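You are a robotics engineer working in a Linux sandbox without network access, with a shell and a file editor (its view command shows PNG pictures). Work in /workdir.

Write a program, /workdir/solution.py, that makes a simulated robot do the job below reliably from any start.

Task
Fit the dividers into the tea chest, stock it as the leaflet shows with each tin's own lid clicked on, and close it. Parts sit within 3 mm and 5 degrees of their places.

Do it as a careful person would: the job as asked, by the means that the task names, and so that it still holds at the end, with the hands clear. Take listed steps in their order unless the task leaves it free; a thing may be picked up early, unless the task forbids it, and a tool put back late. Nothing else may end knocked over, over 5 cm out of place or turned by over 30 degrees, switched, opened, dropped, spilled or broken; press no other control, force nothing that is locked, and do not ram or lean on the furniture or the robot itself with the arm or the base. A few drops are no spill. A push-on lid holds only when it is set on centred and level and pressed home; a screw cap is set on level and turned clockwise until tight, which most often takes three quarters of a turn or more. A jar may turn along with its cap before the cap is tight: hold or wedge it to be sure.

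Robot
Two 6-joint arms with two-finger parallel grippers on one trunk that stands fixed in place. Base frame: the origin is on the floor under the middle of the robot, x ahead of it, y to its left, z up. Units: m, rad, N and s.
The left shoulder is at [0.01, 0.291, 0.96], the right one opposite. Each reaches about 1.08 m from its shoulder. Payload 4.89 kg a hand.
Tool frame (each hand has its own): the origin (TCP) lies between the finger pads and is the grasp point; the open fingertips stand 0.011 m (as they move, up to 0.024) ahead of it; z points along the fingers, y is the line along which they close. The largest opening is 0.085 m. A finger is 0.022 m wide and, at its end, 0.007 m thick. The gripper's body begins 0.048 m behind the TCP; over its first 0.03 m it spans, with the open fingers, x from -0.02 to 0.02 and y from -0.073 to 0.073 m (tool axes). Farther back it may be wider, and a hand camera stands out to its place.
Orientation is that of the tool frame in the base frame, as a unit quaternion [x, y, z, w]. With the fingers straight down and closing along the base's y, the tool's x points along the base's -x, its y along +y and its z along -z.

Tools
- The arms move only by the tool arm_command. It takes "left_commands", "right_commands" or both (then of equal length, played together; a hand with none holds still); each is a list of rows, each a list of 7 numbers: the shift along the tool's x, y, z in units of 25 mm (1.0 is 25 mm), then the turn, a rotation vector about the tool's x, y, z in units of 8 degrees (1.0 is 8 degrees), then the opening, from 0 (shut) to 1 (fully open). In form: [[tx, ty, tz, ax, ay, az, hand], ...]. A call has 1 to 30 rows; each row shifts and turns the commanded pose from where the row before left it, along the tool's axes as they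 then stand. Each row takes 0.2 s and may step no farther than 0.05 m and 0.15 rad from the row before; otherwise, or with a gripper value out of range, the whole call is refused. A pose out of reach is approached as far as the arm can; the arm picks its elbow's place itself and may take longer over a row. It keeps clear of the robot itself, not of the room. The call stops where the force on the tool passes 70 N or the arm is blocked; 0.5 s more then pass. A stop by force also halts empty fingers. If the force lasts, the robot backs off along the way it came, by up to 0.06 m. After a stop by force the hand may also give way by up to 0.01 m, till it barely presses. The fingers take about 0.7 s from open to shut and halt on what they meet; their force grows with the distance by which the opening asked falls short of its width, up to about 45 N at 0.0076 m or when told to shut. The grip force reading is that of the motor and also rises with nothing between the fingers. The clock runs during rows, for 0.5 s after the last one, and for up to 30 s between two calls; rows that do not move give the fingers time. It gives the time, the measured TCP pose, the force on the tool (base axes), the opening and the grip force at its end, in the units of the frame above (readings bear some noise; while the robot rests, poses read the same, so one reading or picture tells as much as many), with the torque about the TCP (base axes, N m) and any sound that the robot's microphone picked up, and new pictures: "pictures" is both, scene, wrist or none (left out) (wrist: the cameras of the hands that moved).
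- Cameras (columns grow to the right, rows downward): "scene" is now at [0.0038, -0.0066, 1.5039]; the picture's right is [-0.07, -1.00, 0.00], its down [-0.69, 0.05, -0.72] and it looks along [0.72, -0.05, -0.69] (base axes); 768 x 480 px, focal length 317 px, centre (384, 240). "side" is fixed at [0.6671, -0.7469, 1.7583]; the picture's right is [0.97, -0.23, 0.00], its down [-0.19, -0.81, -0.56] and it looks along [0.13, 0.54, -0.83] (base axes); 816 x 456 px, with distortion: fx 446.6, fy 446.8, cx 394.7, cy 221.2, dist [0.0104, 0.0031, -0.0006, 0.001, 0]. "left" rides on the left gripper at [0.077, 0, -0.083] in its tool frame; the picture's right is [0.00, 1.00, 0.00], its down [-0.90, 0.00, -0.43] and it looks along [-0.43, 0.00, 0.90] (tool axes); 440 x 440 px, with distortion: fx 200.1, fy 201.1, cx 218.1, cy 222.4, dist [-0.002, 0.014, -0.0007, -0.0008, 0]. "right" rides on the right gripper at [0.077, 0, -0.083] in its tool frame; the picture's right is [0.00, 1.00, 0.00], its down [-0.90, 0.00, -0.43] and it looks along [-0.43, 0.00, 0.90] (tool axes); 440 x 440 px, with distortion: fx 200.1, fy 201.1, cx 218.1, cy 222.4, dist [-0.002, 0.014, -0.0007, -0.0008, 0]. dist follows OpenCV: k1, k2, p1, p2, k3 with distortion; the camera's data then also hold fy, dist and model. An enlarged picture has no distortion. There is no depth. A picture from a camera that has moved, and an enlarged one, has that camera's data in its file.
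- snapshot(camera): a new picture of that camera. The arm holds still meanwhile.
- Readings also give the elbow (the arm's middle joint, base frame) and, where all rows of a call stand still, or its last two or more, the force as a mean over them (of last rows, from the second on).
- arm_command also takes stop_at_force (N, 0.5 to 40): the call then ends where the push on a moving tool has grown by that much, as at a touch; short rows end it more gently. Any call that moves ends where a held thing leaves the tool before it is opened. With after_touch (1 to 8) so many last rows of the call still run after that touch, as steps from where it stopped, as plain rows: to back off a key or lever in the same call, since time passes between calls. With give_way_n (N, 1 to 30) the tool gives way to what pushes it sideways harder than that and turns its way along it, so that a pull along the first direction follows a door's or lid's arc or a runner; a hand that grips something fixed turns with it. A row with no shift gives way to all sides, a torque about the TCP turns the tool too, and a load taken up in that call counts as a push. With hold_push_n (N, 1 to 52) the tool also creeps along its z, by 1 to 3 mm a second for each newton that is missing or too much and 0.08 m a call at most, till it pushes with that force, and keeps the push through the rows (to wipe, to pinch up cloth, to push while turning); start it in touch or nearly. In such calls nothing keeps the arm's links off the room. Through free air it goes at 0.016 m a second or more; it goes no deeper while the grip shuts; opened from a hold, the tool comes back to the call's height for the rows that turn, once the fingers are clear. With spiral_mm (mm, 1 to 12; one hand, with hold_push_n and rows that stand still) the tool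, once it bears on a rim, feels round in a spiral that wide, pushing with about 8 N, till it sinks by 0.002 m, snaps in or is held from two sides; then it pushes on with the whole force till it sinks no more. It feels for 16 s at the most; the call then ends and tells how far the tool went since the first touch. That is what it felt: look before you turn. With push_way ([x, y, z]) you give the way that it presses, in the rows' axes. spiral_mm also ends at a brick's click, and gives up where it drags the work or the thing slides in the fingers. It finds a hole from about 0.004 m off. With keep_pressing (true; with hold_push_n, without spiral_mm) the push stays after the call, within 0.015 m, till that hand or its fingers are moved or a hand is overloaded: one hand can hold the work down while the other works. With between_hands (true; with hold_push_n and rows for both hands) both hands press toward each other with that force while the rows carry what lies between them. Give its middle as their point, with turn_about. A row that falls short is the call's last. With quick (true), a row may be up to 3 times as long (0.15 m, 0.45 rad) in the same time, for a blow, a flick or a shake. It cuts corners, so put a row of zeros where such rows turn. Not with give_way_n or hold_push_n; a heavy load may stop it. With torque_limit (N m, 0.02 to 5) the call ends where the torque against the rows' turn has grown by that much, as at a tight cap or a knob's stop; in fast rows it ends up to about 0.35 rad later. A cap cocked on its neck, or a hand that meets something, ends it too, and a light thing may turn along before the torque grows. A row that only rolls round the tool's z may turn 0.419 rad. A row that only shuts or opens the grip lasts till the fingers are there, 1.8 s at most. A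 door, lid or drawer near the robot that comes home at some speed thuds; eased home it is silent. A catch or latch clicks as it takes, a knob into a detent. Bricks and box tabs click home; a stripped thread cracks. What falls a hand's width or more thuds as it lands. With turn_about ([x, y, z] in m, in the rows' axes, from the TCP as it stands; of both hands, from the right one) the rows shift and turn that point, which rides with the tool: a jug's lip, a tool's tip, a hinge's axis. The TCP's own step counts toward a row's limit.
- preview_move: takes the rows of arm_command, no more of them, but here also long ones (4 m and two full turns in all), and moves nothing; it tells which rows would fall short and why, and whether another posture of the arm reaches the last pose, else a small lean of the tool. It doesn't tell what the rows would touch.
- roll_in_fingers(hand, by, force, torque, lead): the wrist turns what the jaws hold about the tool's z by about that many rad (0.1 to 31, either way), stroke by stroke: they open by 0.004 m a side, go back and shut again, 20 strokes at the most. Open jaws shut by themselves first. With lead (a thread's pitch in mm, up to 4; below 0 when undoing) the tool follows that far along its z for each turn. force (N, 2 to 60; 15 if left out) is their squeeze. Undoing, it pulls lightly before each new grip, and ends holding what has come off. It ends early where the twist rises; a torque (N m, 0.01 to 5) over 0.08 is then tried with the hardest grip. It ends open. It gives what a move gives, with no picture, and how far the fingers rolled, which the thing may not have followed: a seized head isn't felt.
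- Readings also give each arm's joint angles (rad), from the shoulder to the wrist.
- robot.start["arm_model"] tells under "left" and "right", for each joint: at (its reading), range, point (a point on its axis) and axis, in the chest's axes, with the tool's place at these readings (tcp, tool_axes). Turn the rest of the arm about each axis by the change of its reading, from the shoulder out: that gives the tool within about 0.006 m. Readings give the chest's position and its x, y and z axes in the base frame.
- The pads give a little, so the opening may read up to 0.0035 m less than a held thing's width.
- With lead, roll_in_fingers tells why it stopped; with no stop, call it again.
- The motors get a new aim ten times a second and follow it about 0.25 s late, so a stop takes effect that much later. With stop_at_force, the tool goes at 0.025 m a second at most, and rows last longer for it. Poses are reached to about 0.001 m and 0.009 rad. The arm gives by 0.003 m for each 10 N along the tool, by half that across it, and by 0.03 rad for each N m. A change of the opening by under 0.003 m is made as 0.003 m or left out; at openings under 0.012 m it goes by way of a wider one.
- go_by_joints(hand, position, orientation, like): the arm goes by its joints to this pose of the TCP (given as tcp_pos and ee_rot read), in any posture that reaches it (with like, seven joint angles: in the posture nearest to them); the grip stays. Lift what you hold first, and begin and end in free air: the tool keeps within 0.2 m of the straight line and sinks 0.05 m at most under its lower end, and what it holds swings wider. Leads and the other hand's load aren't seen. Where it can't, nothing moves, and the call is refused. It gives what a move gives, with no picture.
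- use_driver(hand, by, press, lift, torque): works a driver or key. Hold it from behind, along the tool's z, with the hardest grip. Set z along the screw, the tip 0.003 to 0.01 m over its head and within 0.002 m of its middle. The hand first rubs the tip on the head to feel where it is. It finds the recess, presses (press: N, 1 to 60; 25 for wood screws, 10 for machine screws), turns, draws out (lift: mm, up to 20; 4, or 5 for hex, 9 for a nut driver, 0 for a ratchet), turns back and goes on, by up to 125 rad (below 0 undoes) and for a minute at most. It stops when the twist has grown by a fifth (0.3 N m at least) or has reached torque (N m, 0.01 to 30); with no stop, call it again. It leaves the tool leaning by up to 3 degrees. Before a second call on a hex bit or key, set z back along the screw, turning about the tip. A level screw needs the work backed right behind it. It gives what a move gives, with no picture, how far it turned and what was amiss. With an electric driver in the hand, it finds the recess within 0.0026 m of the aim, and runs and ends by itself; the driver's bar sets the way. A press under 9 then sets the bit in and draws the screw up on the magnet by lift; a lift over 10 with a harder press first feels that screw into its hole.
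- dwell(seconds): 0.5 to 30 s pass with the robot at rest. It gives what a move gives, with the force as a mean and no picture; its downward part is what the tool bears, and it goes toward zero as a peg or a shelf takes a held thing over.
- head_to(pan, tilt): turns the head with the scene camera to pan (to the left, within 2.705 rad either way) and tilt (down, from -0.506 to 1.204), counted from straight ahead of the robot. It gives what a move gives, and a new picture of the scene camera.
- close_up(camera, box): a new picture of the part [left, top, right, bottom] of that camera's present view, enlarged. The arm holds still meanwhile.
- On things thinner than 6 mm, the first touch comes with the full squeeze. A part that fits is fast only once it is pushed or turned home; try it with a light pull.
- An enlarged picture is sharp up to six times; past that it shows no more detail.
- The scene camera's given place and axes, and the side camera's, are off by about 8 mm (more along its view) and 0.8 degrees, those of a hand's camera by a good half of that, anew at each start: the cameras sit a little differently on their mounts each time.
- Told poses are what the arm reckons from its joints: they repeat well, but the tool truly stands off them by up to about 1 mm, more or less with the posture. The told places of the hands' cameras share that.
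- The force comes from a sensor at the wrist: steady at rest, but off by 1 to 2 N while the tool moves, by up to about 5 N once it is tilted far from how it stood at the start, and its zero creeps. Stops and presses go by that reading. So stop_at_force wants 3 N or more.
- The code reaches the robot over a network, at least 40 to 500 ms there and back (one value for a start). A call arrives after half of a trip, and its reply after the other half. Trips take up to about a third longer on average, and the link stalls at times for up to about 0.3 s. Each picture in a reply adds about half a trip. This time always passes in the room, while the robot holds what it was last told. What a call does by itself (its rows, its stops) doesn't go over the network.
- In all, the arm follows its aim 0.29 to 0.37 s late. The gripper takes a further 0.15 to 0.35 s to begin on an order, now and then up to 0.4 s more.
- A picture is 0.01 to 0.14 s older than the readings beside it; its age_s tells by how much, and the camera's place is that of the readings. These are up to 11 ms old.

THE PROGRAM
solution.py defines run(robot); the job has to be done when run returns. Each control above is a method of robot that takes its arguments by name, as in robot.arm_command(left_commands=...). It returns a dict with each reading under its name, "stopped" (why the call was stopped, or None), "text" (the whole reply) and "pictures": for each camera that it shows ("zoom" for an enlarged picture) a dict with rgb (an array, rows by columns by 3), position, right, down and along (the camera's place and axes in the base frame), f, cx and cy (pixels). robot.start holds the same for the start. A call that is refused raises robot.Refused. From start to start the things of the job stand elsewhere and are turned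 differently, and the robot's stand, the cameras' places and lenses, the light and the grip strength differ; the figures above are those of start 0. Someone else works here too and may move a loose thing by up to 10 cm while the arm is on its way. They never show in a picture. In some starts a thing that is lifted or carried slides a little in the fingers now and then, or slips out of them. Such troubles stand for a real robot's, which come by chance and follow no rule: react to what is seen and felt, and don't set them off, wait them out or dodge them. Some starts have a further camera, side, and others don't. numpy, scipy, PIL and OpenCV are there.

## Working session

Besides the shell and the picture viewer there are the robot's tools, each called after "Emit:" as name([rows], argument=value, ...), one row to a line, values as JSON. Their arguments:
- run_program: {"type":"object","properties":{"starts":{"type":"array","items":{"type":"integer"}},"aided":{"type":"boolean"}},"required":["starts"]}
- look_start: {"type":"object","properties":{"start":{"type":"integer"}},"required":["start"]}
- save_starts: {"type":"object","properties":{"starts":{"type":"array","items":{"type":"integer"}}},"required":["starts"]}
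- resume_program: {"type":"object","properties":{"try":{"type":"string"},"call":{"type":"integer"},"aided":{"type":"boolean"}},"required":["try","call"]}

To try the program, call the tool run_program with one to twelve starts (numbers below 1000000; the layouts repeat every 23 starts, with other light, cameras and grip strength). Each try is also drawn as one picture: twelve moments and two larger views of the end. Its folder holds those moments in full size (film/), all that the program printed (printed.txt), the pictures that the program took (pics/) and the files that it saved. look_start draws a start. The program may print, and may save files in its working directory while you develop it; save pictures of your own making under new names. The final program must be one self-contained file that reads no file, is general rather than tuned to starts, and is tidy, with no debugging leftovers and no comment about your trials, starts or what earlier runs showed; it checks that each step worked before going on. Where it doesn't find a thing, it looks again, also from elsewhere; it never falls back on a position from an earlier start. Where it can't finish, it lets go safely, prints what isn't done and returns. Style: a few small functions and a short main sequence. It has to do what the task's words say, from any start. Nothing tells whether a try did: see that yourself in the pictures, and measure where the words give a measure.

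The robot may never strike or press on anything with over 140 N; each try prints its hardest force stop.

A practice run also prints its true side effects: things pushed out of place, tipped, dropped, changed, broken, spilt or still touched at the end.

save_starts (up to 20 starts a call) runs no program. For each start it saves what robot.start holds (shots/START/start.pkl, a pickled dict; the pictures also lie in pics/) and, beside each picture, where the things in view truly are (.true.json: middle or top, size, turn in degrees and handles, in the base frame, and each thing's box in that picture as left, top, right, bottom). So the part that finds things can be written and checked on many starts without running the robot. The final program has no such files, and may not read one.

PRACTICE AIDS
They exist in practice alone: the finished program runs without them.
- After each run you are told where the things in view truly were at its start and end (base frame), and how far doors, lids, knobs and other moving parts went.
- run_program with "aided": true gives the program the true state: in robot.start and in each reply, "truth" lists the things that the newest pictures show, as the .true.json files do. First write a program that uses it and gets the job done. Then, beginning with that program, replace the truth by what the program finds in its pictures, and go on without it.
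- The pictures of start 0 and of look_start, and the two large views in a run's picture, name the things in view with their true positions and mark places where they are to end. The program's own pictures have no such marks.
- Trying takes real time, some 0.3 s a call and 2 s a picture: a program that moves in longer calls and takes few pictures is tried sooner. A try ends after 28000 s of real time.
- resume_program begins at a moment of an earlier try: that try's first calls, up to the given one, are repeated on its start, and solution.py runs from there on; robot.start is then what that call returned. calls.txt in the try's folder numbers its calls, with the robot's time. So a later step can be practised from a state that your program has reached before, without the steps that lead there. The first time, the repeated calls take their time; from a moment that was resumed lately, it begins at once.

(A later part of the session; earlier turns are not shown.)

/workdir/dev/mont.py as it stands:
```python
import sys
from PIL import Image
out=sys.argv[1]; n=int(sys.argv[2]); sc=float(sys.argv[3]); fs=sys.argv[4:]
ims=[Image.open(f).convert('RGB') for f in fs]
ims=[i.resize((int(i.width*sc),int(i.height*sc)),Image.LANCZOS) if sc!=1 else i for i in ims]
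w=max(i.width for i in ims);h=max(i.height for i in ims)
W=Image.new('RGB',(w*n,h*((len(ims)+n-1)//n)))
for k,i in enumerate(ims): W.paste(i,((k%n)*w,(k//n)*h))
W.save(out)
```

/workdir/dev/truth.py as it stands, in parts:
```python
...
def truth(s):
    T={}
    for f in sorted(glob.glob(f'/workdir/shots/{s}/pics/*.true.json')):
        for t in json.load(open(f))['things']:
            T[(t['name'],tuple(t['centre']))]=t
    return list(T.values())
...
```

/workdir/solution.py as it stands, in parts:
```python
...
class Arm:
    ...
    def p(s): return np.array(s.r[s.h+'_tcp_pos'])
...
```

View /tmp/a.png

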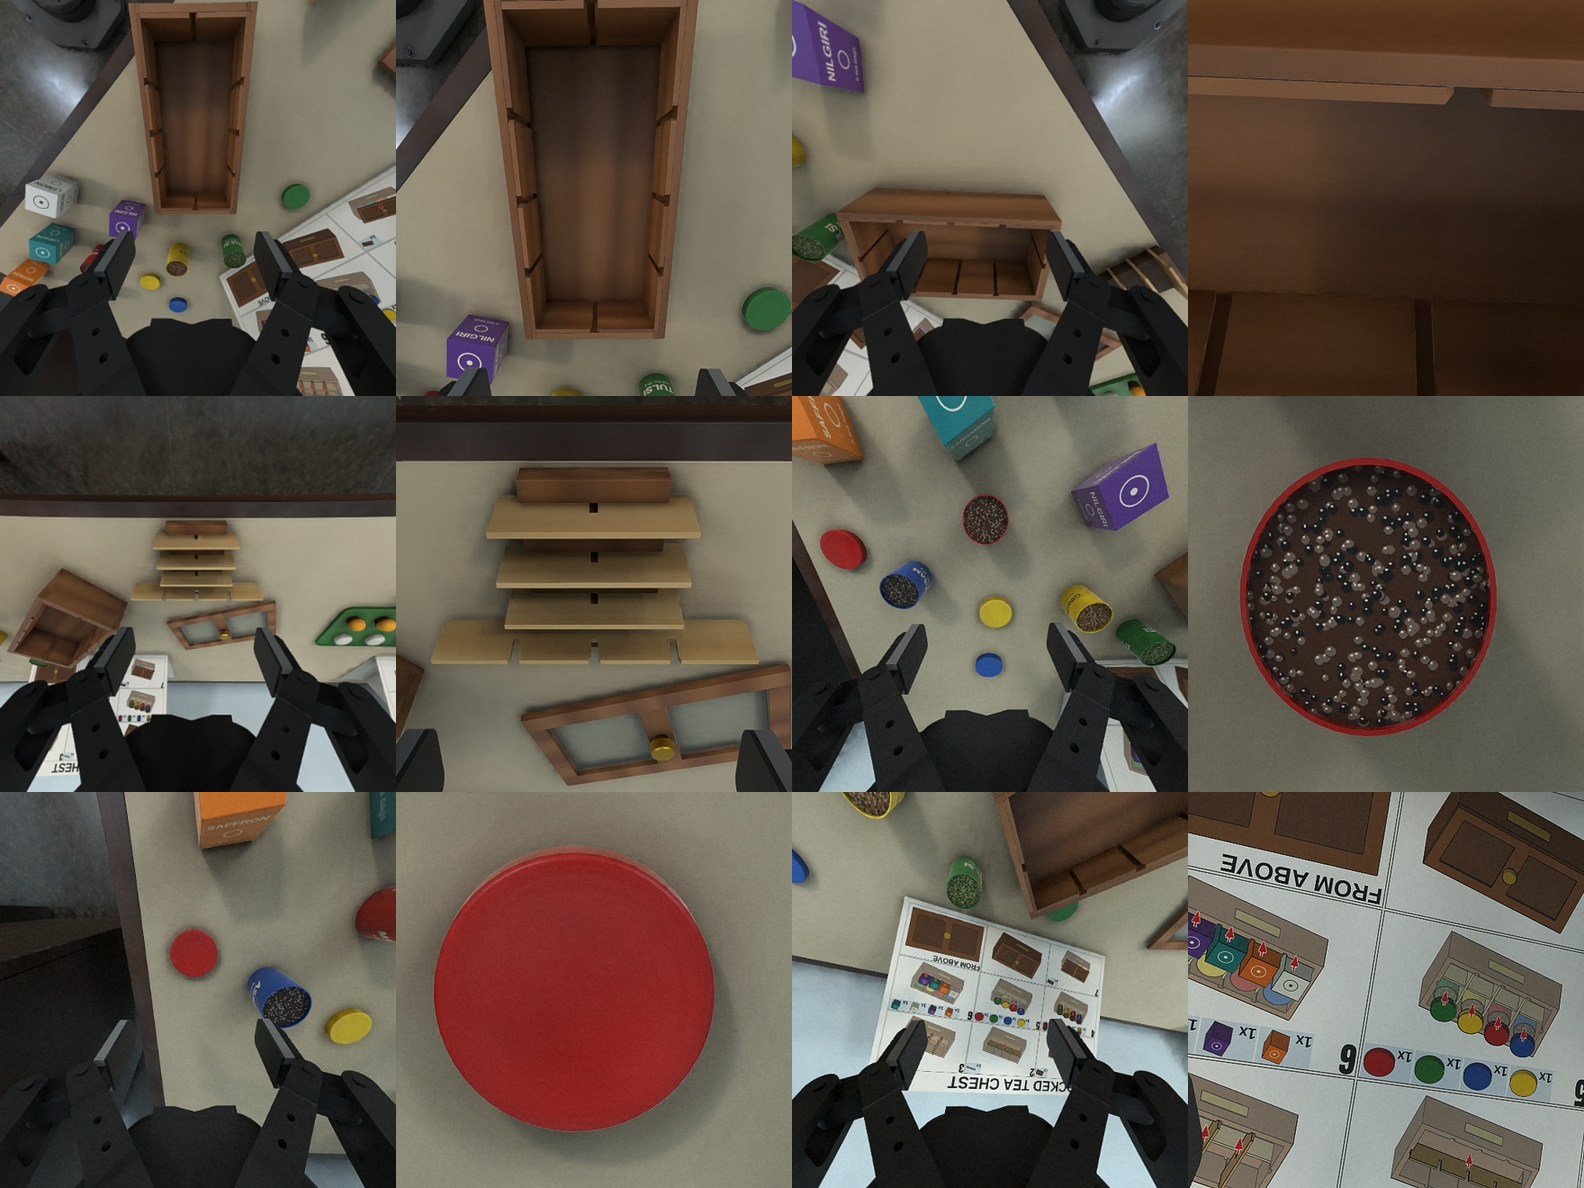

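View /workdir/runs/004_start2/pics/005_zoom.png

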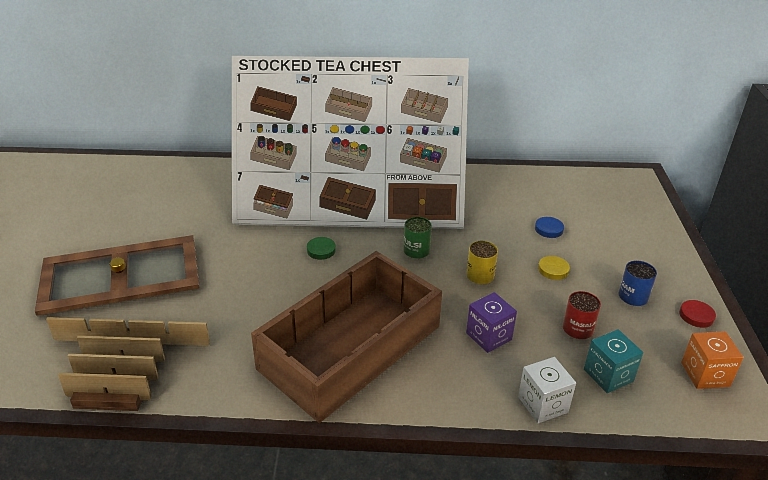

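View /workdir/runs/004_start2/pics/004_zoom.png

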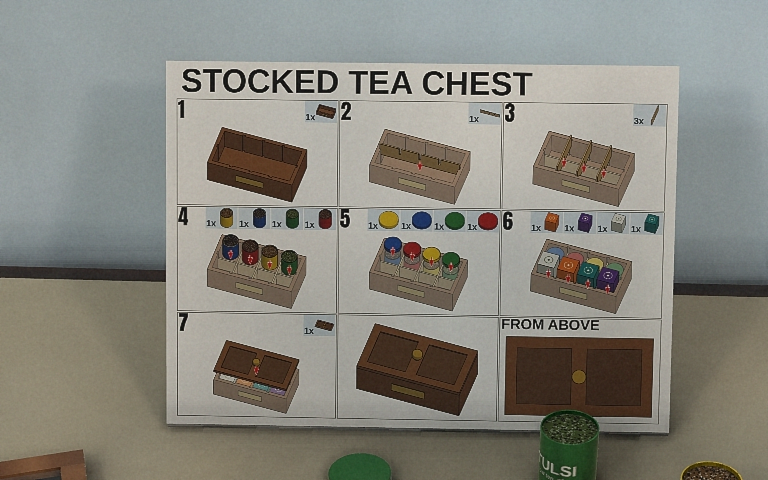

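```bash
cd /workdir && ls shots/0/pics && python3 - <<'E'
from PIL import Image
W=Image.new('RGB',(4*400,6*170))
for s in range(23):
    im=Image.open(f'shots/{s}/pics/000_scene.png').convert('RGB').crop((184,110,584,280))
    W.paste(im,((s%4)*400,(s//4)*170))
W.save('/tmp/a.png')
E
```

```text
000_left.json
000_left.png
000_left.true.json
000_right.json
000_right.png
000_right.true.json
000_scene.json
000_scene.png
000_scene.true.json
000_side.json
000_side.png
000_side.true.json
```

View /tmp/a.png

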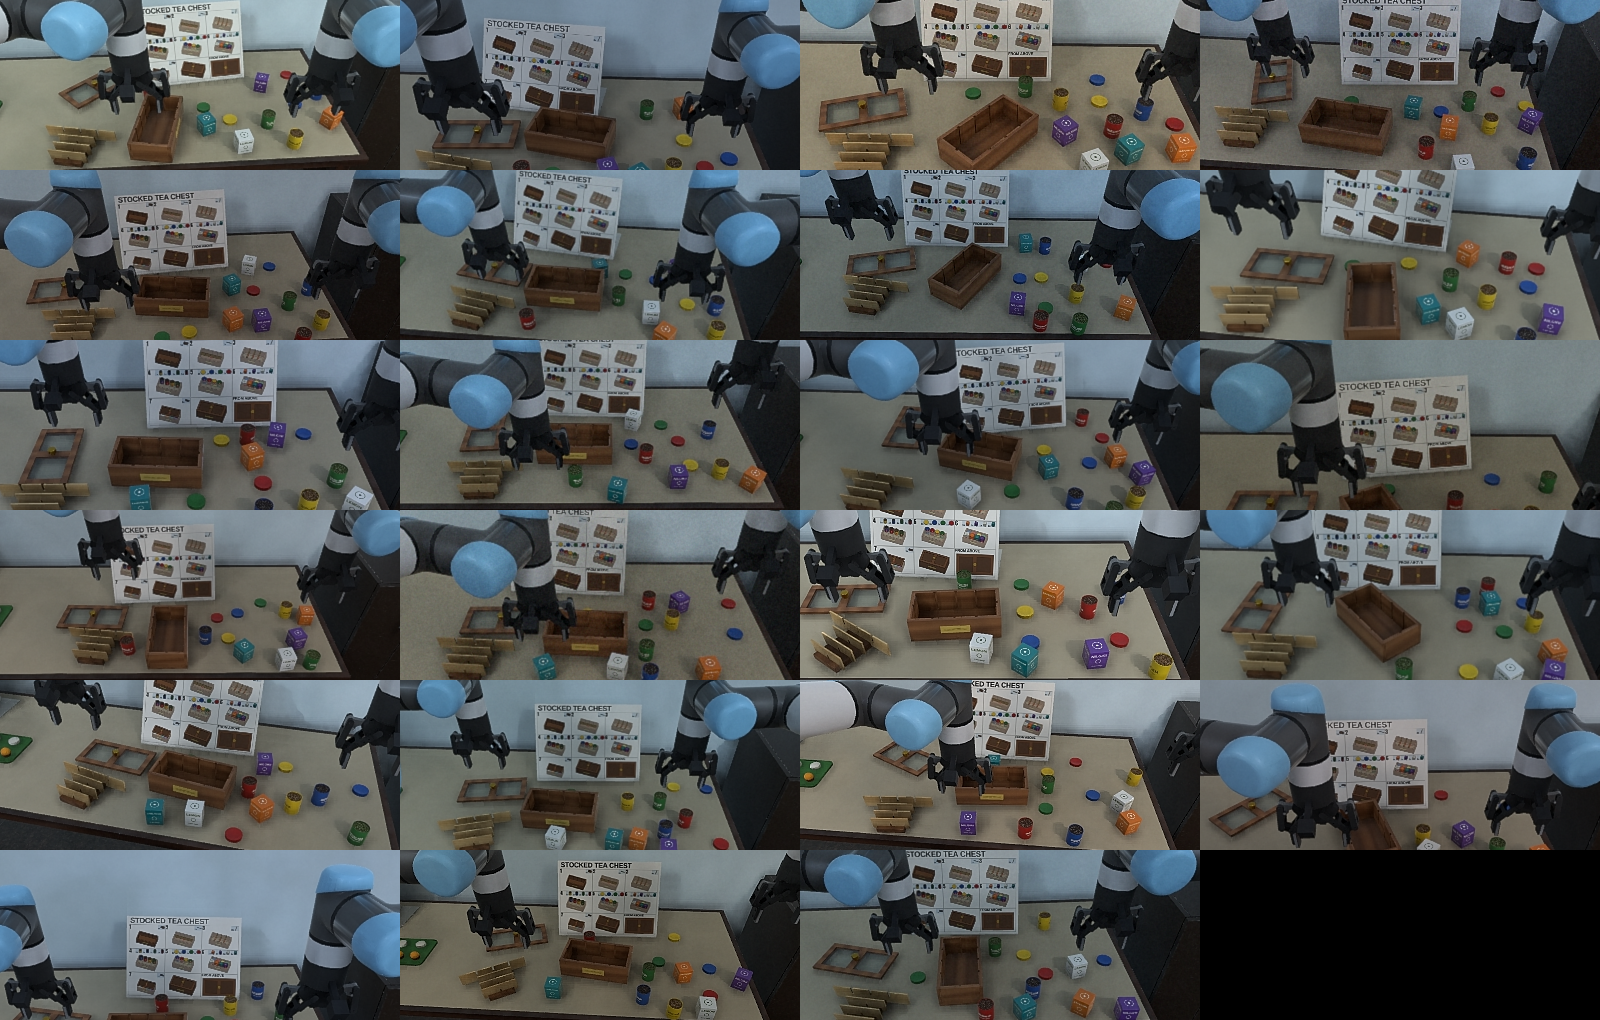

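```bash
cd /workdir && cat runs/005_start2/pics/003_left.json runs/005_start2/pics/004_zoom.json runs/005_start2/pics/005_zoom.json runs/004_start2/pics/003_scene.json runs/004_start2/pics/004_zoom.json runs/004_start2/pics/005_zoom.json; head -30 runs/005_start2/calls.txt | cut -c1-200; cat runs/004_start2/calls.txt | cut -c1-200
```

```text
{"position": [0.7224, 0.0711, 1.0632], "right": [0.6696, 0.7427, 0.0006], "down": [0.6697, -0.604, 0.4321], "along": [0.3213, -0.2889, -0.9019], "f": 200.1, "cx": 218.1, "cy": 222.4, "fy": 201.1, "dist": [-0.002, 0.014, -0.0007, -0.0008, 0], "model": "radial", "age_s": 0.046}{"position": [0.7224, 0.0711, 1.0631], "right": [0.6695, 0.7428, 0.0006], "down": [0.6697, -0.604, 0.4321], "along": [0.3212, -0.2889, -0.9019], "f": 343.2, "cx": 222.2, "cy": 350.3, "age_s": 0.041}{"position": [0.7224, 0.0711, 1.0631], "right": [0.6695, 0.7428, 0.0006], "down": [0.6698, -0.604, 0.432], "along": [0.3212, -0.2889, -0.9019], "f": 1019.4, "cx": 232.5, "cy": 1122.3, "age_s": 0.024}{"position": [0.0103, 0.005, 1.5171], "right": [0.0517, -0.9987, 0.0], "down": [-0.5791, -0.03, -0.8147], "along": [0.8136, 0.0422, -0.5799], "f": 384.1, "cx": 384.0, "cy": 240.0, "age_s": 0.046}{"position": [0.0103, 0.005, 1.5172], "right": [0.0518, -0.9987, 0.0], "down": [-0.5791, -0.03, -0.8147], "along": [0.8136, 0.0422, -0.5798], "f": 1536.4, "cx": 432.0, "cy": 384.0, "age_s": 0.042}{"position": [0.0103, 0.005, 1.5172], "right": [0.0518, -0.9987, 0.0], "down": [-0.5791, -0.03, -0.8147], "along": [0.8136, 0.0422, -0.5798], "f": 709.1, "cx": 354.5, "cy": 204.9, "age_s": 0.047}1 2.0 s go_by_joints
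2 3.3 s dwell
3 3.6 s snapshot
4 4.0 s close_up
5 4.5 s close_up
6 4.9 s close_up
7 7.2 s go_by_joints
8 8.5 s dwell
9 8.8 s snapshot
10 9.2 s close_up
11 12.3 s go_by_joints
12 13.6 s dwell
13 13.9 s snapshot
14 14.3 s close_up
15 14.8 s close_up
16 15.2 s close_up
17 18.0 s go_by_joints
18 19.2 s dwell
19 19.5 s snapshot
20 20.0 s close_up
21 21.6 s go_by_joints
22 22.9 s dwell
23 23.2 s snapshot
24 23.7 s close_up
25 24.1 s close_up
26 26.3 s go_by_joints
27 27.6 s dwell
28 27.9 s snapshot
29 28.3 s close_up
30 30.2 s go_by_joints
1 1.8 s go_by_joints
2 3.4 s go_by_joints
3 4.8 s head_to
4 5.2 s close_up
5 5.7 s close_up
```

```bash
mkdir -p /workdir/src && cd /workdir && cat > src/p1_geometry.py <<'E'
"""Fits the dividers into the tea chest, stocks it as the leaflet shows and closes it.

Lengths are in mm, with z counted from the table top. Poses are 4 x 4 matrices.
"""
from dataclasses import dataclass, field

import cv2
import numpy as np
from scipy.spatial.transform import Rotation

TABLE_TOP = np.array([0.0, 0.0, 740.0])
X, Y, Z = np.eye(3)
DEG = np.pi / 180
RANDOM = np.random.default_rng(0)


class Trouble(Exception):
    """A step did not go as planned."""


# ---------------------------------------------------------------- geometry

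def pose(at=(0, 0, 0), turn=(0, 0, 0)):
    """One pose or many, from places and rotation vectors."""
    at, turn = np.broadcast_arrays(np.asarray(at, float), np.asarray(turn, float))
    T = np.zeros(at.shape[:-1] + (4, 4))
    T[..., :3, :3] = Rotation.from_rotvec(turn.reshape(-1, 3).copy()).as_matrix().reshape(at.shape + (3,))
    T[..., :3, 3], T[..., 3, 3] = at, 1
    return T


def spin(axis, degrees):
    return pose(turn=np.multiply.outer(np.asarray(degrees) * DEG, axis))


def raised(T, height):
    return pose(np.multiply.outer(height, Z)) @ T


def carried(T, points):
    """The points as they lie at each of the poses."""
    return points @ np.swapaxes(T[..., :3, :3], -1, -2) + T[..., None, :3, 3]


def turn_between(A, B):
    """The rotation vector from pose A to pose B, in A's axes."""
    return Rotation.from_matrix(np.swapaxes(A[..., :3, :3], -1, -2) @ B[..., :3, :3]).as_rotvec()


def unit(v):
    return v / np.maximum(np.linalg.norm(v, axis=-1, keepdims=True), 1e-9)


def length(v):
    return np.linalg.norm(v, axis=-1)


def grid(*axes):
    return np.stack(np.meshgrid(*axes, indexing='ij'), -1).reshape(-1, len(axes))


def spread(low, high, step):
    """Even steps from low to high, both included."""
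    return np.linspace(low, high, int(np.ceil(abs(high - low) / step)) + 1)


def shell(xs, ys, zs, step):
    """Points on the faces of a box."""
    points = grid(*(spread(*span, step) for span in (xs, ys, zs)))
    return points[((points == points.min(0)) | (points == points.max(0))).any(1)]


inv = np.linalg.inv
DOWN = spin(Y, 180)


E
cat > /tmp/reach.py <<'E'
import sys; sys.path.insert(0,'/workdir/dev'); from truth import truth
import numpy as np
for s in range(23):
    T=truth(s); c=[t for t in T if t['name']=='tea chest'][0]; l=[t for t in T if t['name']=='tea chest lid']
    a=np.radians(c['yaw']); ex=np.array([np.cos(a),np.sin(a)]); ey=np.array([-ex[1],ex[0]]); p=np.array(c['centre'][:2])
    B=np.array([.06,.42]); Br=np.array([.06,-.42])
    ds=[min(np.linalg.norm(p+ex*x+ey*y-B) for y in(-.029,.029)) for x in(-.058,0,.058)]
    rad=(p-B)/np.linalg.norm(p-B)
    print(s,p,c['yaw'],'L',round(np.linalg.norm(p-B),3),'R',round(np.linalg.norm(p-Br),3),'short',np.round(max(ds),3),'ang',round(np.degrees(np.arccos(abs(rad@ex)))),'lid',[round(np.linalg.norm(np.array(t['centre'][:2])-B),3) for t in l], 'far',round(max(min(np.linalg.norm(np.array(t['centre'][:2])-b) for b in (B,Br)) for t in T),3))
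E
python3 /tmp/reach.py
```

```text
0 [0.788 0.068] -10.0 L 0.809 R 0.876 short 0.858 ang 16 lid [np.float64(1.011)] far 1.045
1 [0.873 0.135] 78.0 L 0.862 R 0.984 short 0.842 ang 83 lid [np.float64(0.835)] far 1.013
2 [0.736 0.057] 138.0 L 0.767 R 0.827 short 0.818 ang 14 lid [np.float64(0.814)] far 0.983
3 [0.741 0.222] 82.0 L 0.709 R 0.936 short 0.692 ang 82 lid [np.float64(0.932)] far 0.945
4 [0.854 0.027] -98.0 L 0.886 R 0.911 short 0.879 ang 72 lid [np.float64(0.899)] far 0.976
5 [0.803 0.196] -91.0 L 0.776 R 0.965 short 0.767 ang 74 lid [np.float64(0.852)] far 0.964
6 [0.837 0.113] 148.0 L 0.835 R 0.942 short 0.888 ang 10 lid [np.float64(0.872)] far 1.025
7 [0.723 0.16 ] 10.0 L 0.712 R 0.881 short 0.749 ang 31 lid [np.float64(0.816)] far 0.975
8 [0.824 0.111] -93.0 L 0.824 R 0.93 short 0.818 ang 71 lid [np.float64(0.827)] far 0.934
9 [0.887 0.079] -91.0 L 0.895 R 0.966 short 0.891 ang 69 lid [np.float64(0.948)] far 1.015
10 [0.851 0.101] -104.0 L 0.853 R 0.947 short 0.834 ang 82 lid [np.float64(0.961)] far 1.032
11 [0.744 0.073] -152.0 L 0.767 R 0.843 short 0.779 ang 55 lid [np.float64(0.791)] far 0.946
12 [0.743 0.104] -179.0 L 0.753 R 0.861 short 0.794 ang 26 lid [np.float64(0.818)] far 0.92
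13 [0.801 0.043] -93.0 L 0.831 R 0.874 short 0.831 ang 66 lid [np.float64(0.839)] far 0.95
14 [0.858 0.15 ] -86.0 L 0.842 R 0.981 short 0.841 ang 67 lid [np.float64(0.909)] far 1.054
15 [0.831 0.102] 39.0 L 0.834 R 0.931 short 0.839 ang 61 lid [np.float64(0.853)] far 0.974
16 [0.874 0.218] -98.0 L 0.839 R 1.034 short 0.818 ang 84 lid [np.float64(0.909)] far 1.04
17 [0.818 0.164] -93.0 L 0.8 R 0.957 short 0.79 ang 74 lid [np.float64(0.897)] far 0.93
18 [0.837 0.1  ] -85.0 L 0.84 R 0.935 short 0.844 ang 63 lid [np.float64(0.952)] far 1.009
19 [0.846 0.07 ] 18.0 L 0.86 R 0.926 short 0.886 ang 42 lid [np.float64(0.964)] far 1.061
20 [0.808 0.147] -91.0 L 0.796 R 0.939 short 0.79 ang 71 lid [np.float64(0.848)] far 1.004
21 [0.833 0.077] -98.0 L 0.846 R 0.919 short 0.836 ang 74 lid [np.float64(0.932)] far 0.958
22 [0.819 0.072] -179.0 L 0.835 R 0.905 short 0.876 ang 26 lid [np.float64(0.854)] far 1.036
```

```bash
cd /workdir && cat > src/p4_arm.py <<'E'
# ---------------------------------------------------------------- the arms

FULL_OPENING = 85.0
HAND_BODY = [((-22, 22), (-75, 75), (-90, -48)),      # knuckles
             ((-45, 45), (-45, 45), (-200, -80)),     # body
             ((40, 102), (-26, 26), (-125, -78)),     # camera
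             ((-59, -40), (-20, 20), (-127, -79))]    # plug
BODY_POINTS = np.concatenate([shell(*box, 14) for box in HAND_BODY])
JOINT_BALL = 62 * unit(shell((-1, 1), (-1, 1), (-1, 0), 0.5))


def fingertip(width):
    """How far the fingertips stand ahead of the TCP at this opening."""
    return np.sqrt(57.5 ** 2 - (width / 2 - 5.6) ** 2) - 33


def finger_boxes(width):
    """Pad, backing and link of both fingers, in the tool frame."""
    y, z = width / 2, fingertip(width)
    one = [((-11, 11), (y, y + 7), (z - 37, z)), ((-7, 7), (y + 7, y + 12.5), (z - 45, z - 7)),
           ((-19, 19), (y, y + 35), (-60, z - 42))]
    return one + [(xs, (-ys[1], -ys[0]), zs) for xs, ys, zs in one]


def hand_points(width):
    fingers = [shell(*box, 9 if i % 3 == 2 else 3.7) for i, box in enumerate(finger_boxes(width))]
    return np.concatenate(fingers + [BODY_POINTS])


class Ground:
    """A height map of the things on the table, each grown sideways by a margin."""
    LOW, HIGH = np.array([400, -800]), np.array([1350, 900])

    def __init__(self, things, margin):
        self.cell = 0.5 if margin < 4 else 2.0
        self.heights = np.zeros(((self.HIGH - self.LOW) / self.cell).astype(int)[::-1], np.float32)
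        solids = [carried(t.pose, part.corners) for t in things for part in t.shape.parts]
        for corners in sorted(solids, key=lambda c: c[:, 2].max()):
            outline = cv2.convexHull(np.rint(16 * (corners[:, :2] - self.LOW) / self.cell).astype(np.int32))
            top = float(corners[:, 2].max())
            cv2.fillConvexPoly(self.heights, outline, top, shift=4)
            cv2.polylines(self.heights, [outline], True, top, max(1, round(2 * margin / self.cell)), shift=4)

    def at(self, points):
        cell = np.rint((np.clip(points[..., :2], self.LOW, self.HIGH - 2) - self.LOW) / self.cell).astype(int)
        return self.heights[cell[..., 1], cell[..., 0]]

    def lack(self, points):
        """How far each set of points has to rise to be clear."""
        return (self.at(points) - points[..., 2]).max(-1)


def sweep(A, B, turns=0, via=(0, 0, 0), pivot=(0, 0, 0)):
    """Closely spaced poses from A to B: a turn about the vertical and a tilt, on a line bent by via."""
    D = B[:3, :3] @ A[:3, :3].T
    yaw = np.arctan2(D[1, 0] - D[0, 1], D[0, 0] + D[1, 1]) + 2 * np.pi * turns
    tilt = Rotation.from_matrix(pose(turn=-yaw * Z)[:3, :3] @ D).as_rotvec()
    a, b = (A @ pose(pivot))[:3, 3], (B @ pose(pivot))[:3, 3]
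    n = max((length(b - a) + 2 * length(via)) / 8, (abs(yaw) + length(tilt)) / 0.03, 1)
    t = np.linspace(0, 1, int(n) + 2)[:, None]
    path = pose(turn=t * yaw * Z) @ pose(turn=t * tilt) @ A
    path[:, :3, 3] = a + t * (b - a) + np.sin(np.pi * t) * via
    return path @ inv(pose(pivot))


class Arm:
    """One UR5e arm with its gripper."""

    def __init__(self, robot, side):
        self.robot, self.side, self.reading = robot, side, robot.start
        self.mirror = np.array([1, -1 if side == 'left' else 1, 1])
        self.base = 1000 * np.add(robot.start['chest position'], robot.start['arm_model'][side]['point'][0]) - TABLE_TOP
        self.home = pose(self.base + (400, -90 * self.mirror[1], 130)) @ DOWN
        self.width = FULL_OPENING
        self.eye = Eye(robot, side, self)

    @property
    def pose(self):
        return pose(1000 * np.array(self.reading[self.side + '_tcp_pos']) - TABLE_TOP,
                    Rotation.from_quat(self.reading[self.side + '_ee_rot']).as_rotvec())

    @property
    def opening(self):
        return 1000 * self.reading[self.side + '_opening']

    def posture(self, T):
        """For tool poses: the strain (inf out of reach), the wrist's roll and the places of its last joints."""
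        x, z = T[..., :3, 0] * self.mirror, T[..., :3, 2] * self.mirror
        wrist = (T[..., :3, 3] - self.base) * self.mirror - 242 * z
        pan = np.arctan2(wrist[..., 1], wrist[..., 0]) - np.arcsin(134 / np.maximum(length(wrist[..., :2]), 135))
        aside = np.stack([-np.sin(pan), np.cos(pan), 0 * pan], -1)
        back = unit(np.cross(aside, z))
        forearm = wrist + 100 * back - 134 * aside
        roll = np.arctan2((np.cross(back, x) * z).sum(-1), (back * x).sum(-1))
        reach = length(forearm)
        able = (reach < 812) & (reach > 230) & (abs(roll) < 2.9) & (abs((aside * z).sum(-1)) < 0.95)
        strain = (np.maximum(reach - 785, 0) / 20) ** 2 + 3 * np.maximum(abs(roll) - 2.5, 0)
        joints = np.stack([wrist, wrist + 100 * back, forearm, 0.87 * forearm], -2)
        return np.where(able, strain, np.inf), roll, joints * self.mirror + self.base

    def lack(self, ground, T, points):
        """How far tool poses have to rise till these points of the tool and the wrist are clear."""
        balls = self.posture(T)[2][..., None, :] + JOINT_BALL
        return np.maximum(ground.lack(carried(T, points)), ground.lack(balls).max(-1))

    def route(self, start, goal, ground, points, clearance):
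        """The cheapest way up, across and down, as legs of poses; None where there is none."""
        inward = unit((self.base - (start + goal)[:3, 3] / 2) * (1, 1, 0))
        best, least = None, np.inf
        for bend in (0, 60, 150):
            for turns in (0, 1, -1):
                path = sweep(start, goal, turns, bend * inward)
                if abs(np.diff(self.posture(path)[1])).max() > 1:
                    continue
                lift = np.maximum(self.lack(ground, path, points) + clearance, 0)
                path = raised(path, lift.max())
                cost = 3 * lift.max() + bend + len(path) + 10 * self.posture(path)[0].max()
                if cost < least:
                    best, least = [sweep(start, path[0]), path, sweep(path[-1], goal)], cost
        return best

    def send(self, rows, **options):
        self.reading = self.robot.arm_command(**{self.side + '_commands': rows}, **options)
        return self.reading['stopped']

    def still(self, count):
        return [[0.0] * 6 + [float(self.width / FULL_OPENING)]] * count

    def follow(self, legs, step=40, **options):
        """Moves along the legs, pausing at their ends; gives the reason where it was stopped."""
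        stations = []
        for leg in legs:
            moved = length(np.diff(leg[:, :3, 3], axis=0)).max() / step
            turned = length(turn_between(leg[:-1], leg[1:])).max() / 0.12
            if (len(leg) - 1) * max(moved, turned) > 0.002:
                stride = max(1, int(1 / max(moved, turned)))
                stations += list(leg[stride:-1:stride]) + [leg[-1]] * 2
        for first in range(0, len(stations), 29):
            chain = np.array([self.pose] + stations[first:first + 29])
            shifts = (inv(chain[:-1]) @ chain[1:])[:, :3, 3] / 25
            turns = turn_between(chain[:-1], chain[1:]) / (8 * DEG)
            rows = np.column_stack([shifts, turns, np.full(len(turns), self.width / FULL_OPENING)]).tolist()
            if stopped := self.send(rows + self.still(1), **options):
                return stopped
        return None

    def go(self, goal, **options):
        return self.follow([sweep(self.pose, goal)], **options)

    def set_width(self, width):
        self.width = float(np.clip(width, 0, FULL_OPENING))
        self.send(self.still(4))

    def travel(self, goal, things, load=np.zeros((0, 3)), clearance=20, **options):
        """Goes over the things to the goal, with the load's points (in the tool frame) kept clear too."""
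        points = np.concatenate([hand_points(max(self.opening, 0)), load])
        legs = self.route(self.pose, goal, Ground(things, 12), points, clearance)
        if legs is None:
            raise Trouble(f'no way for the {self.side} arm')
        return self.follow(legs, **options)

    def viewpoint(self, target, distance, ground, liking=lambda T: 0):
        """A tool pose from which the hand's camera sees the target clear of the fingers."""
        outward = np.arctan2(*(target - self.base)[1::-1]) / DEG
        swing, lean, yaw = grid(np.arange(-90, 91, 30), np.arange(0, 61, 6), np.arange(0, 360, 15)).T
        T = spin(Z, outward + swing) @ spin(Y, -lean) @ spin(Z, yaw) @ DOWN
        T = pose(target) @ T @ pose(-self.eye.mount[:3, 3] - distance * unit(Z - 0.14 * X))
        cost = self.posture(T)[0] + lean / 20 + abs(swing) / 200 + liking(T)
        cost[self.lack(ground, T, hand_points(FULL_OPENING)) > -20] = np.inf
        if not np.isfinite(cost.min()):
            raise Trouble(f'no viewpoint for the {self.side} arm')
        return T[np.argmin(cost)]


E
cat > /tmp/gather.py <<'E'
def camera_pose(picture):
    T = pose(1000 * np.asarray(picture['position']) - TABLE_TOP)
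    T[:3, :3] = Rotation.from_matrix(np.array([picture[k] for k in ('right', 'down', 'along')]).T).as_matrix()
    return T
class Eye:
    def __init__(self, robot, name, arm=None):
        self.robot,self.name,self.arm=robot,name,arm
        self.p=robot.start['pictures'][name]
        self.mount=inv(arm.pose)@camera_pose(self.p) if arm else None
    def look(self,points):
        C=self.arm.pose@self.mount if self.arm else camera_pose(self.p)
        q=carried(inv(C),points); uv=q[:,:2]/np.maximum(q[:,2:],10)*self.p['f']+(self.p['cx'],self.p['cy'])
        size=np.array(self.p['rgb'].shape[1::-1]); lo,hi=np.clip(uv.min(0),0,size),np.clip(uv.max(0),0,size)
        k=np.clip(((hi-lo)/size).max(),1/6,1); c=np.clip((lo+hi)/2,k*size/2,size-k*size/2)
        return self.robot.close_up(camera=self.name,box=[int(round(v)) for v in (*(c-k*size/2),*(c+k*size/2))])
class O: pass
def block(at,half,yaw=0):
    t=O(); t.pose=pose(at)@spin(Z,yaw); t.shape=O(); p=O(); p.corners=grid(*[(-h,h) for h in half]); t.shape.parts=[p]; return t
def run(robot):
    arms=[Arm(robot,s) for s in('left','right')]; head=Eye(robot,'scene')
    things=[block((850,0,40),(300,700,40)),block((1180,100,120),(100,400,120))]
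    for a in arms: a.travel(a.home,things)
    r=robot.head_to(pan=0.04,tilt=0.62); head.p=r['pictures']['scene']
    r=head.look(grid((580,1150),(-620,720),(0,80)))
    head.look(grid((580,1150),(-620,50),(0,80)))
    head.look(grid((580,1150),(50,720),(0,80)))
    head.look(grid((1100,1200),(-120,350),(0,260)))
    c=[t for t in r['truth'] if t['name']=='tea chest'][0]
    at=1000*np.array(c['centre'])-TABLE_TOP
    box=carried(pose(at)@spin(Z,c['yaw']),grid((-140,140),(-82,82),(-37,37)))
    head.look(box)
    for a in arms:
        for want in (-2.2,-0.7,0.7,2.2):
            T=a.viewpoint(at,270,Ground(things,12),lambda T:4*abs(a.posture(T)[1]-want))
            st=a.travel(T,things)
            e=inv(T)@a.pose
            if st or length(e[:3,3])>1.5: print(a.side,want,st,e[:3,3].round(1))
            a.eye.look(box)
        a.travel(a.home,things)
    print(arms[1].reading['t'])
E
cat src/p1_geometry.py src/p4_arm.py /tmp/gather.py > solution.py; cp /tmp/gather.py dev/gather.py; python3 -c "import solution"
```

```text
(no output)
```

Emit:
run_program(starts=[24], aided=true)

```text
start 24: the program ran to its end; ended at 55 s after 26 calls; force stops 0; side effects: none; picture: runs/012_start24/film.png
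truly, at the start (base frame, m): tea chest middle [0.873, 0.135, 0.777], turned 78.0 degrees; long divider middle [0.75, 0.461, 0.768], turned -99.0 degrees; short divider middle [0.65, 0.478, 0.768], turned -99.0 degrees; short divider middle [0.683, 0.472, 0.768], turned -99.0 degrees; short divider middle [0.717, 0.467, 0.768], turned -99.0 degrees; red tea tin middle [0.714, 0.256, 0.768], turned -137.0 degrees; green tea tin middle [1.022, -0.104, 0.768], turned 112.0 degrees; blue tea tin middle [0.618, -0.144, 0.768], turned -84.0 degrees; yellow tea tin middle [0.744, -0.162, 0.768], turned 151.0 degrees; teal tea bag carton middle [0.707, -0.068, 0.77], turned -54.0 degrees; white tea bag carton middle [0.634, 0.122, 0.77], turned -61.0 degrees; purple tea bag carton middle [0.727, 0.02, 0.77], turned 109.0 degrees; orange tea bag carton middle [1.036, -0.227, 0.77], turned -73.0 degrees; tea chest lid middle [0.895, 0.439, 0.757], turned -88.0 degrees; red tin lid middle [0.778, -0.261, 0.745], turned 141.0 degrees; green tin lid middle [0.733, 0.177, 0.745], turned 93.0 degrees
truly, at the end (base frame, m): tea chest middle [0.873, 0.135, 0.777], turned 78.0 degrees; long divider middle [0.75, 0.461, 0.768], turned -99.0 degrees; short divider middle [0.65, 0.478, 0.768], turned -99.0 degrees; short divider middle [0.683, 0.472, 0.768], turned -99.0 degrees; short divider middle [0.717, 0.467, 0.768], turned -99.0 degrees; red tea tin middle [0.714, 0.256, 0.768], turned -137.0 degrees; green tea tin middle [1.022, -0.104, 0.768], turned 112.0 degrees; blue tea tin middle [0.618, -0.144, 0.768], turned -84.0 degrees; yellow tea tin middle [0.744, -0.162, 0.768], turned 151.0 degrees; teal tea bag carton middle [0.707, -0.068, 0.77], turned -54.0 degrees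; white tea bag carton middle [0.634, 0.122, 0.77], turned -61.0 degrees; purple tea bag carton middle [0.727, 0.02, 0.77], turned 109.0 degrees; orange tea bag carton middle [1.036, -0.227, 0.77], turned -73.0 degrees; tea chest lid middle [0.895, 0.439, 0.757], turned -88.0 degrees; red tin lid middle [0.778, -0.261, 0.745], turned 141.0 degrees; green tin lid middle [0.733, 0.177, 0.745], turned 93.0 degrees
right -2.2 None [-2.7  0.3  0. ]
54.7
```

```bash
cd /workdir; ls runs/012_start24/pics | grep png | tr '\n' ' '; python3 dev/mont.py /tmp/a.png 4 0.8 $(ls runs/012_start24/pics/*zoom.png | tail -8); python3 dev/mont.py /tmp/b.png 2 0.9 $(ls runs/012_start24/pics/*zoom.png | head -4); cat runs/012_start24/pics/000_left.json; cat runs/012_start24/pics/000_right.json;
```

```text
000_left.png 000_right.png 000_scene.png 000_side.png 004_scene.png 005_zoom.png 006_zoom.png 007_zoom.png 008_zoom.png 009_zoom.png 012_zoom.png 014_zoom.png 017_zoom.png 019_zoom.png 024_zoom.png 026_zoom.png 029_zoom.png 031_zoom.png {"position": [0.4565, 0.1729, 1.1434], "right": [-0.0, 1.0, 0.001], "down": [0.9029, -0.0004, 0.4299], "along": [0.4299, 0.0009, -0.9029], "f": 200.1, "cx": 218.1, "cy": 222.4, "fy": 201.1, "dist": [-0.002, 0.014, -0.0007, -0.0008, 0], "model": "radial", "age_s": 0.056}{"position": [0.5259, -0.3142, 1.1544], "right": [0.0, 1.0, 0.0004], "down": [0.903, -0.0002, 0.4296], "along": [0.4296, 0.0005, -0.903], "f": 200.1, "cx": 218.1, "cy": 222.4, "fy": 201.1, "dist": [-0.002, 0.014, -0.0007, -0.0008, 0], "model": "radial", "age_s": 0.03}
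```

View /tmp/a.png

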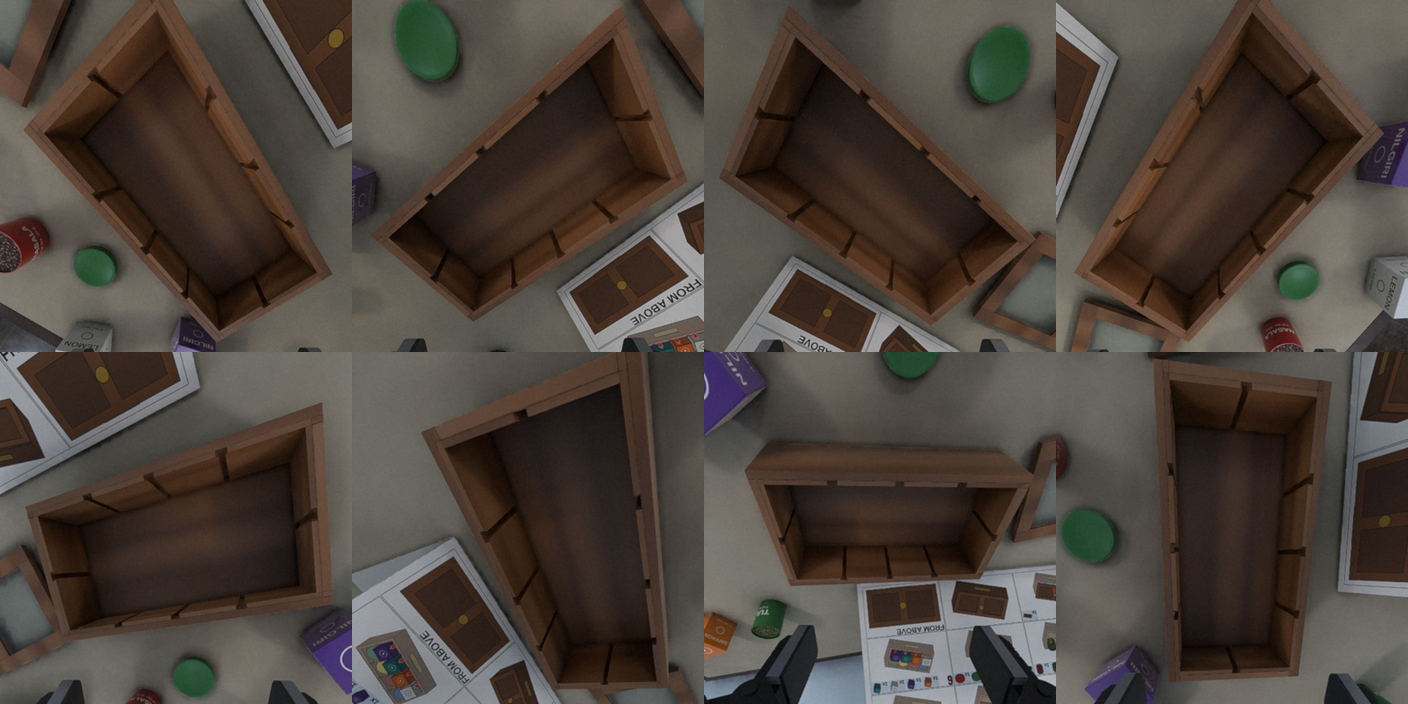

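View /tmp/b.png

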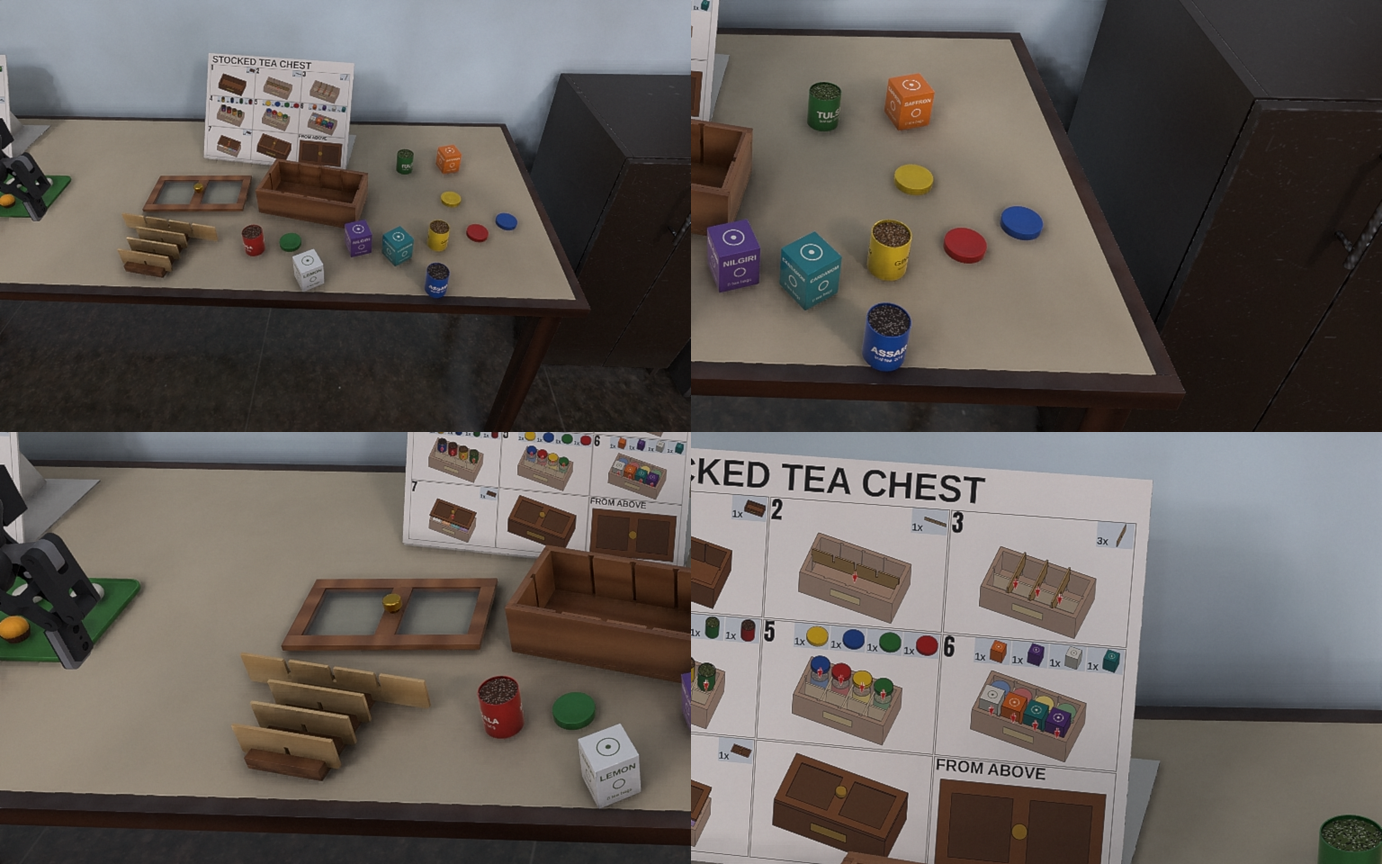

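```bash
cd /workdir && sed -i 's/grid((1100,1200),(-120,350),(0,260))/grid((1100,1200),(-150,480),(0,260))/' dev/gather.py && sed -i 's/^    print(arms\[1\].reading.*$//; s/if st or length(e\[:3,3\])>1.5/if st/' dev/gather.py && cat src/p1_geometry.py src/p4_arm.py dev/gather.py > solution.py
```

```text
(no output)
```

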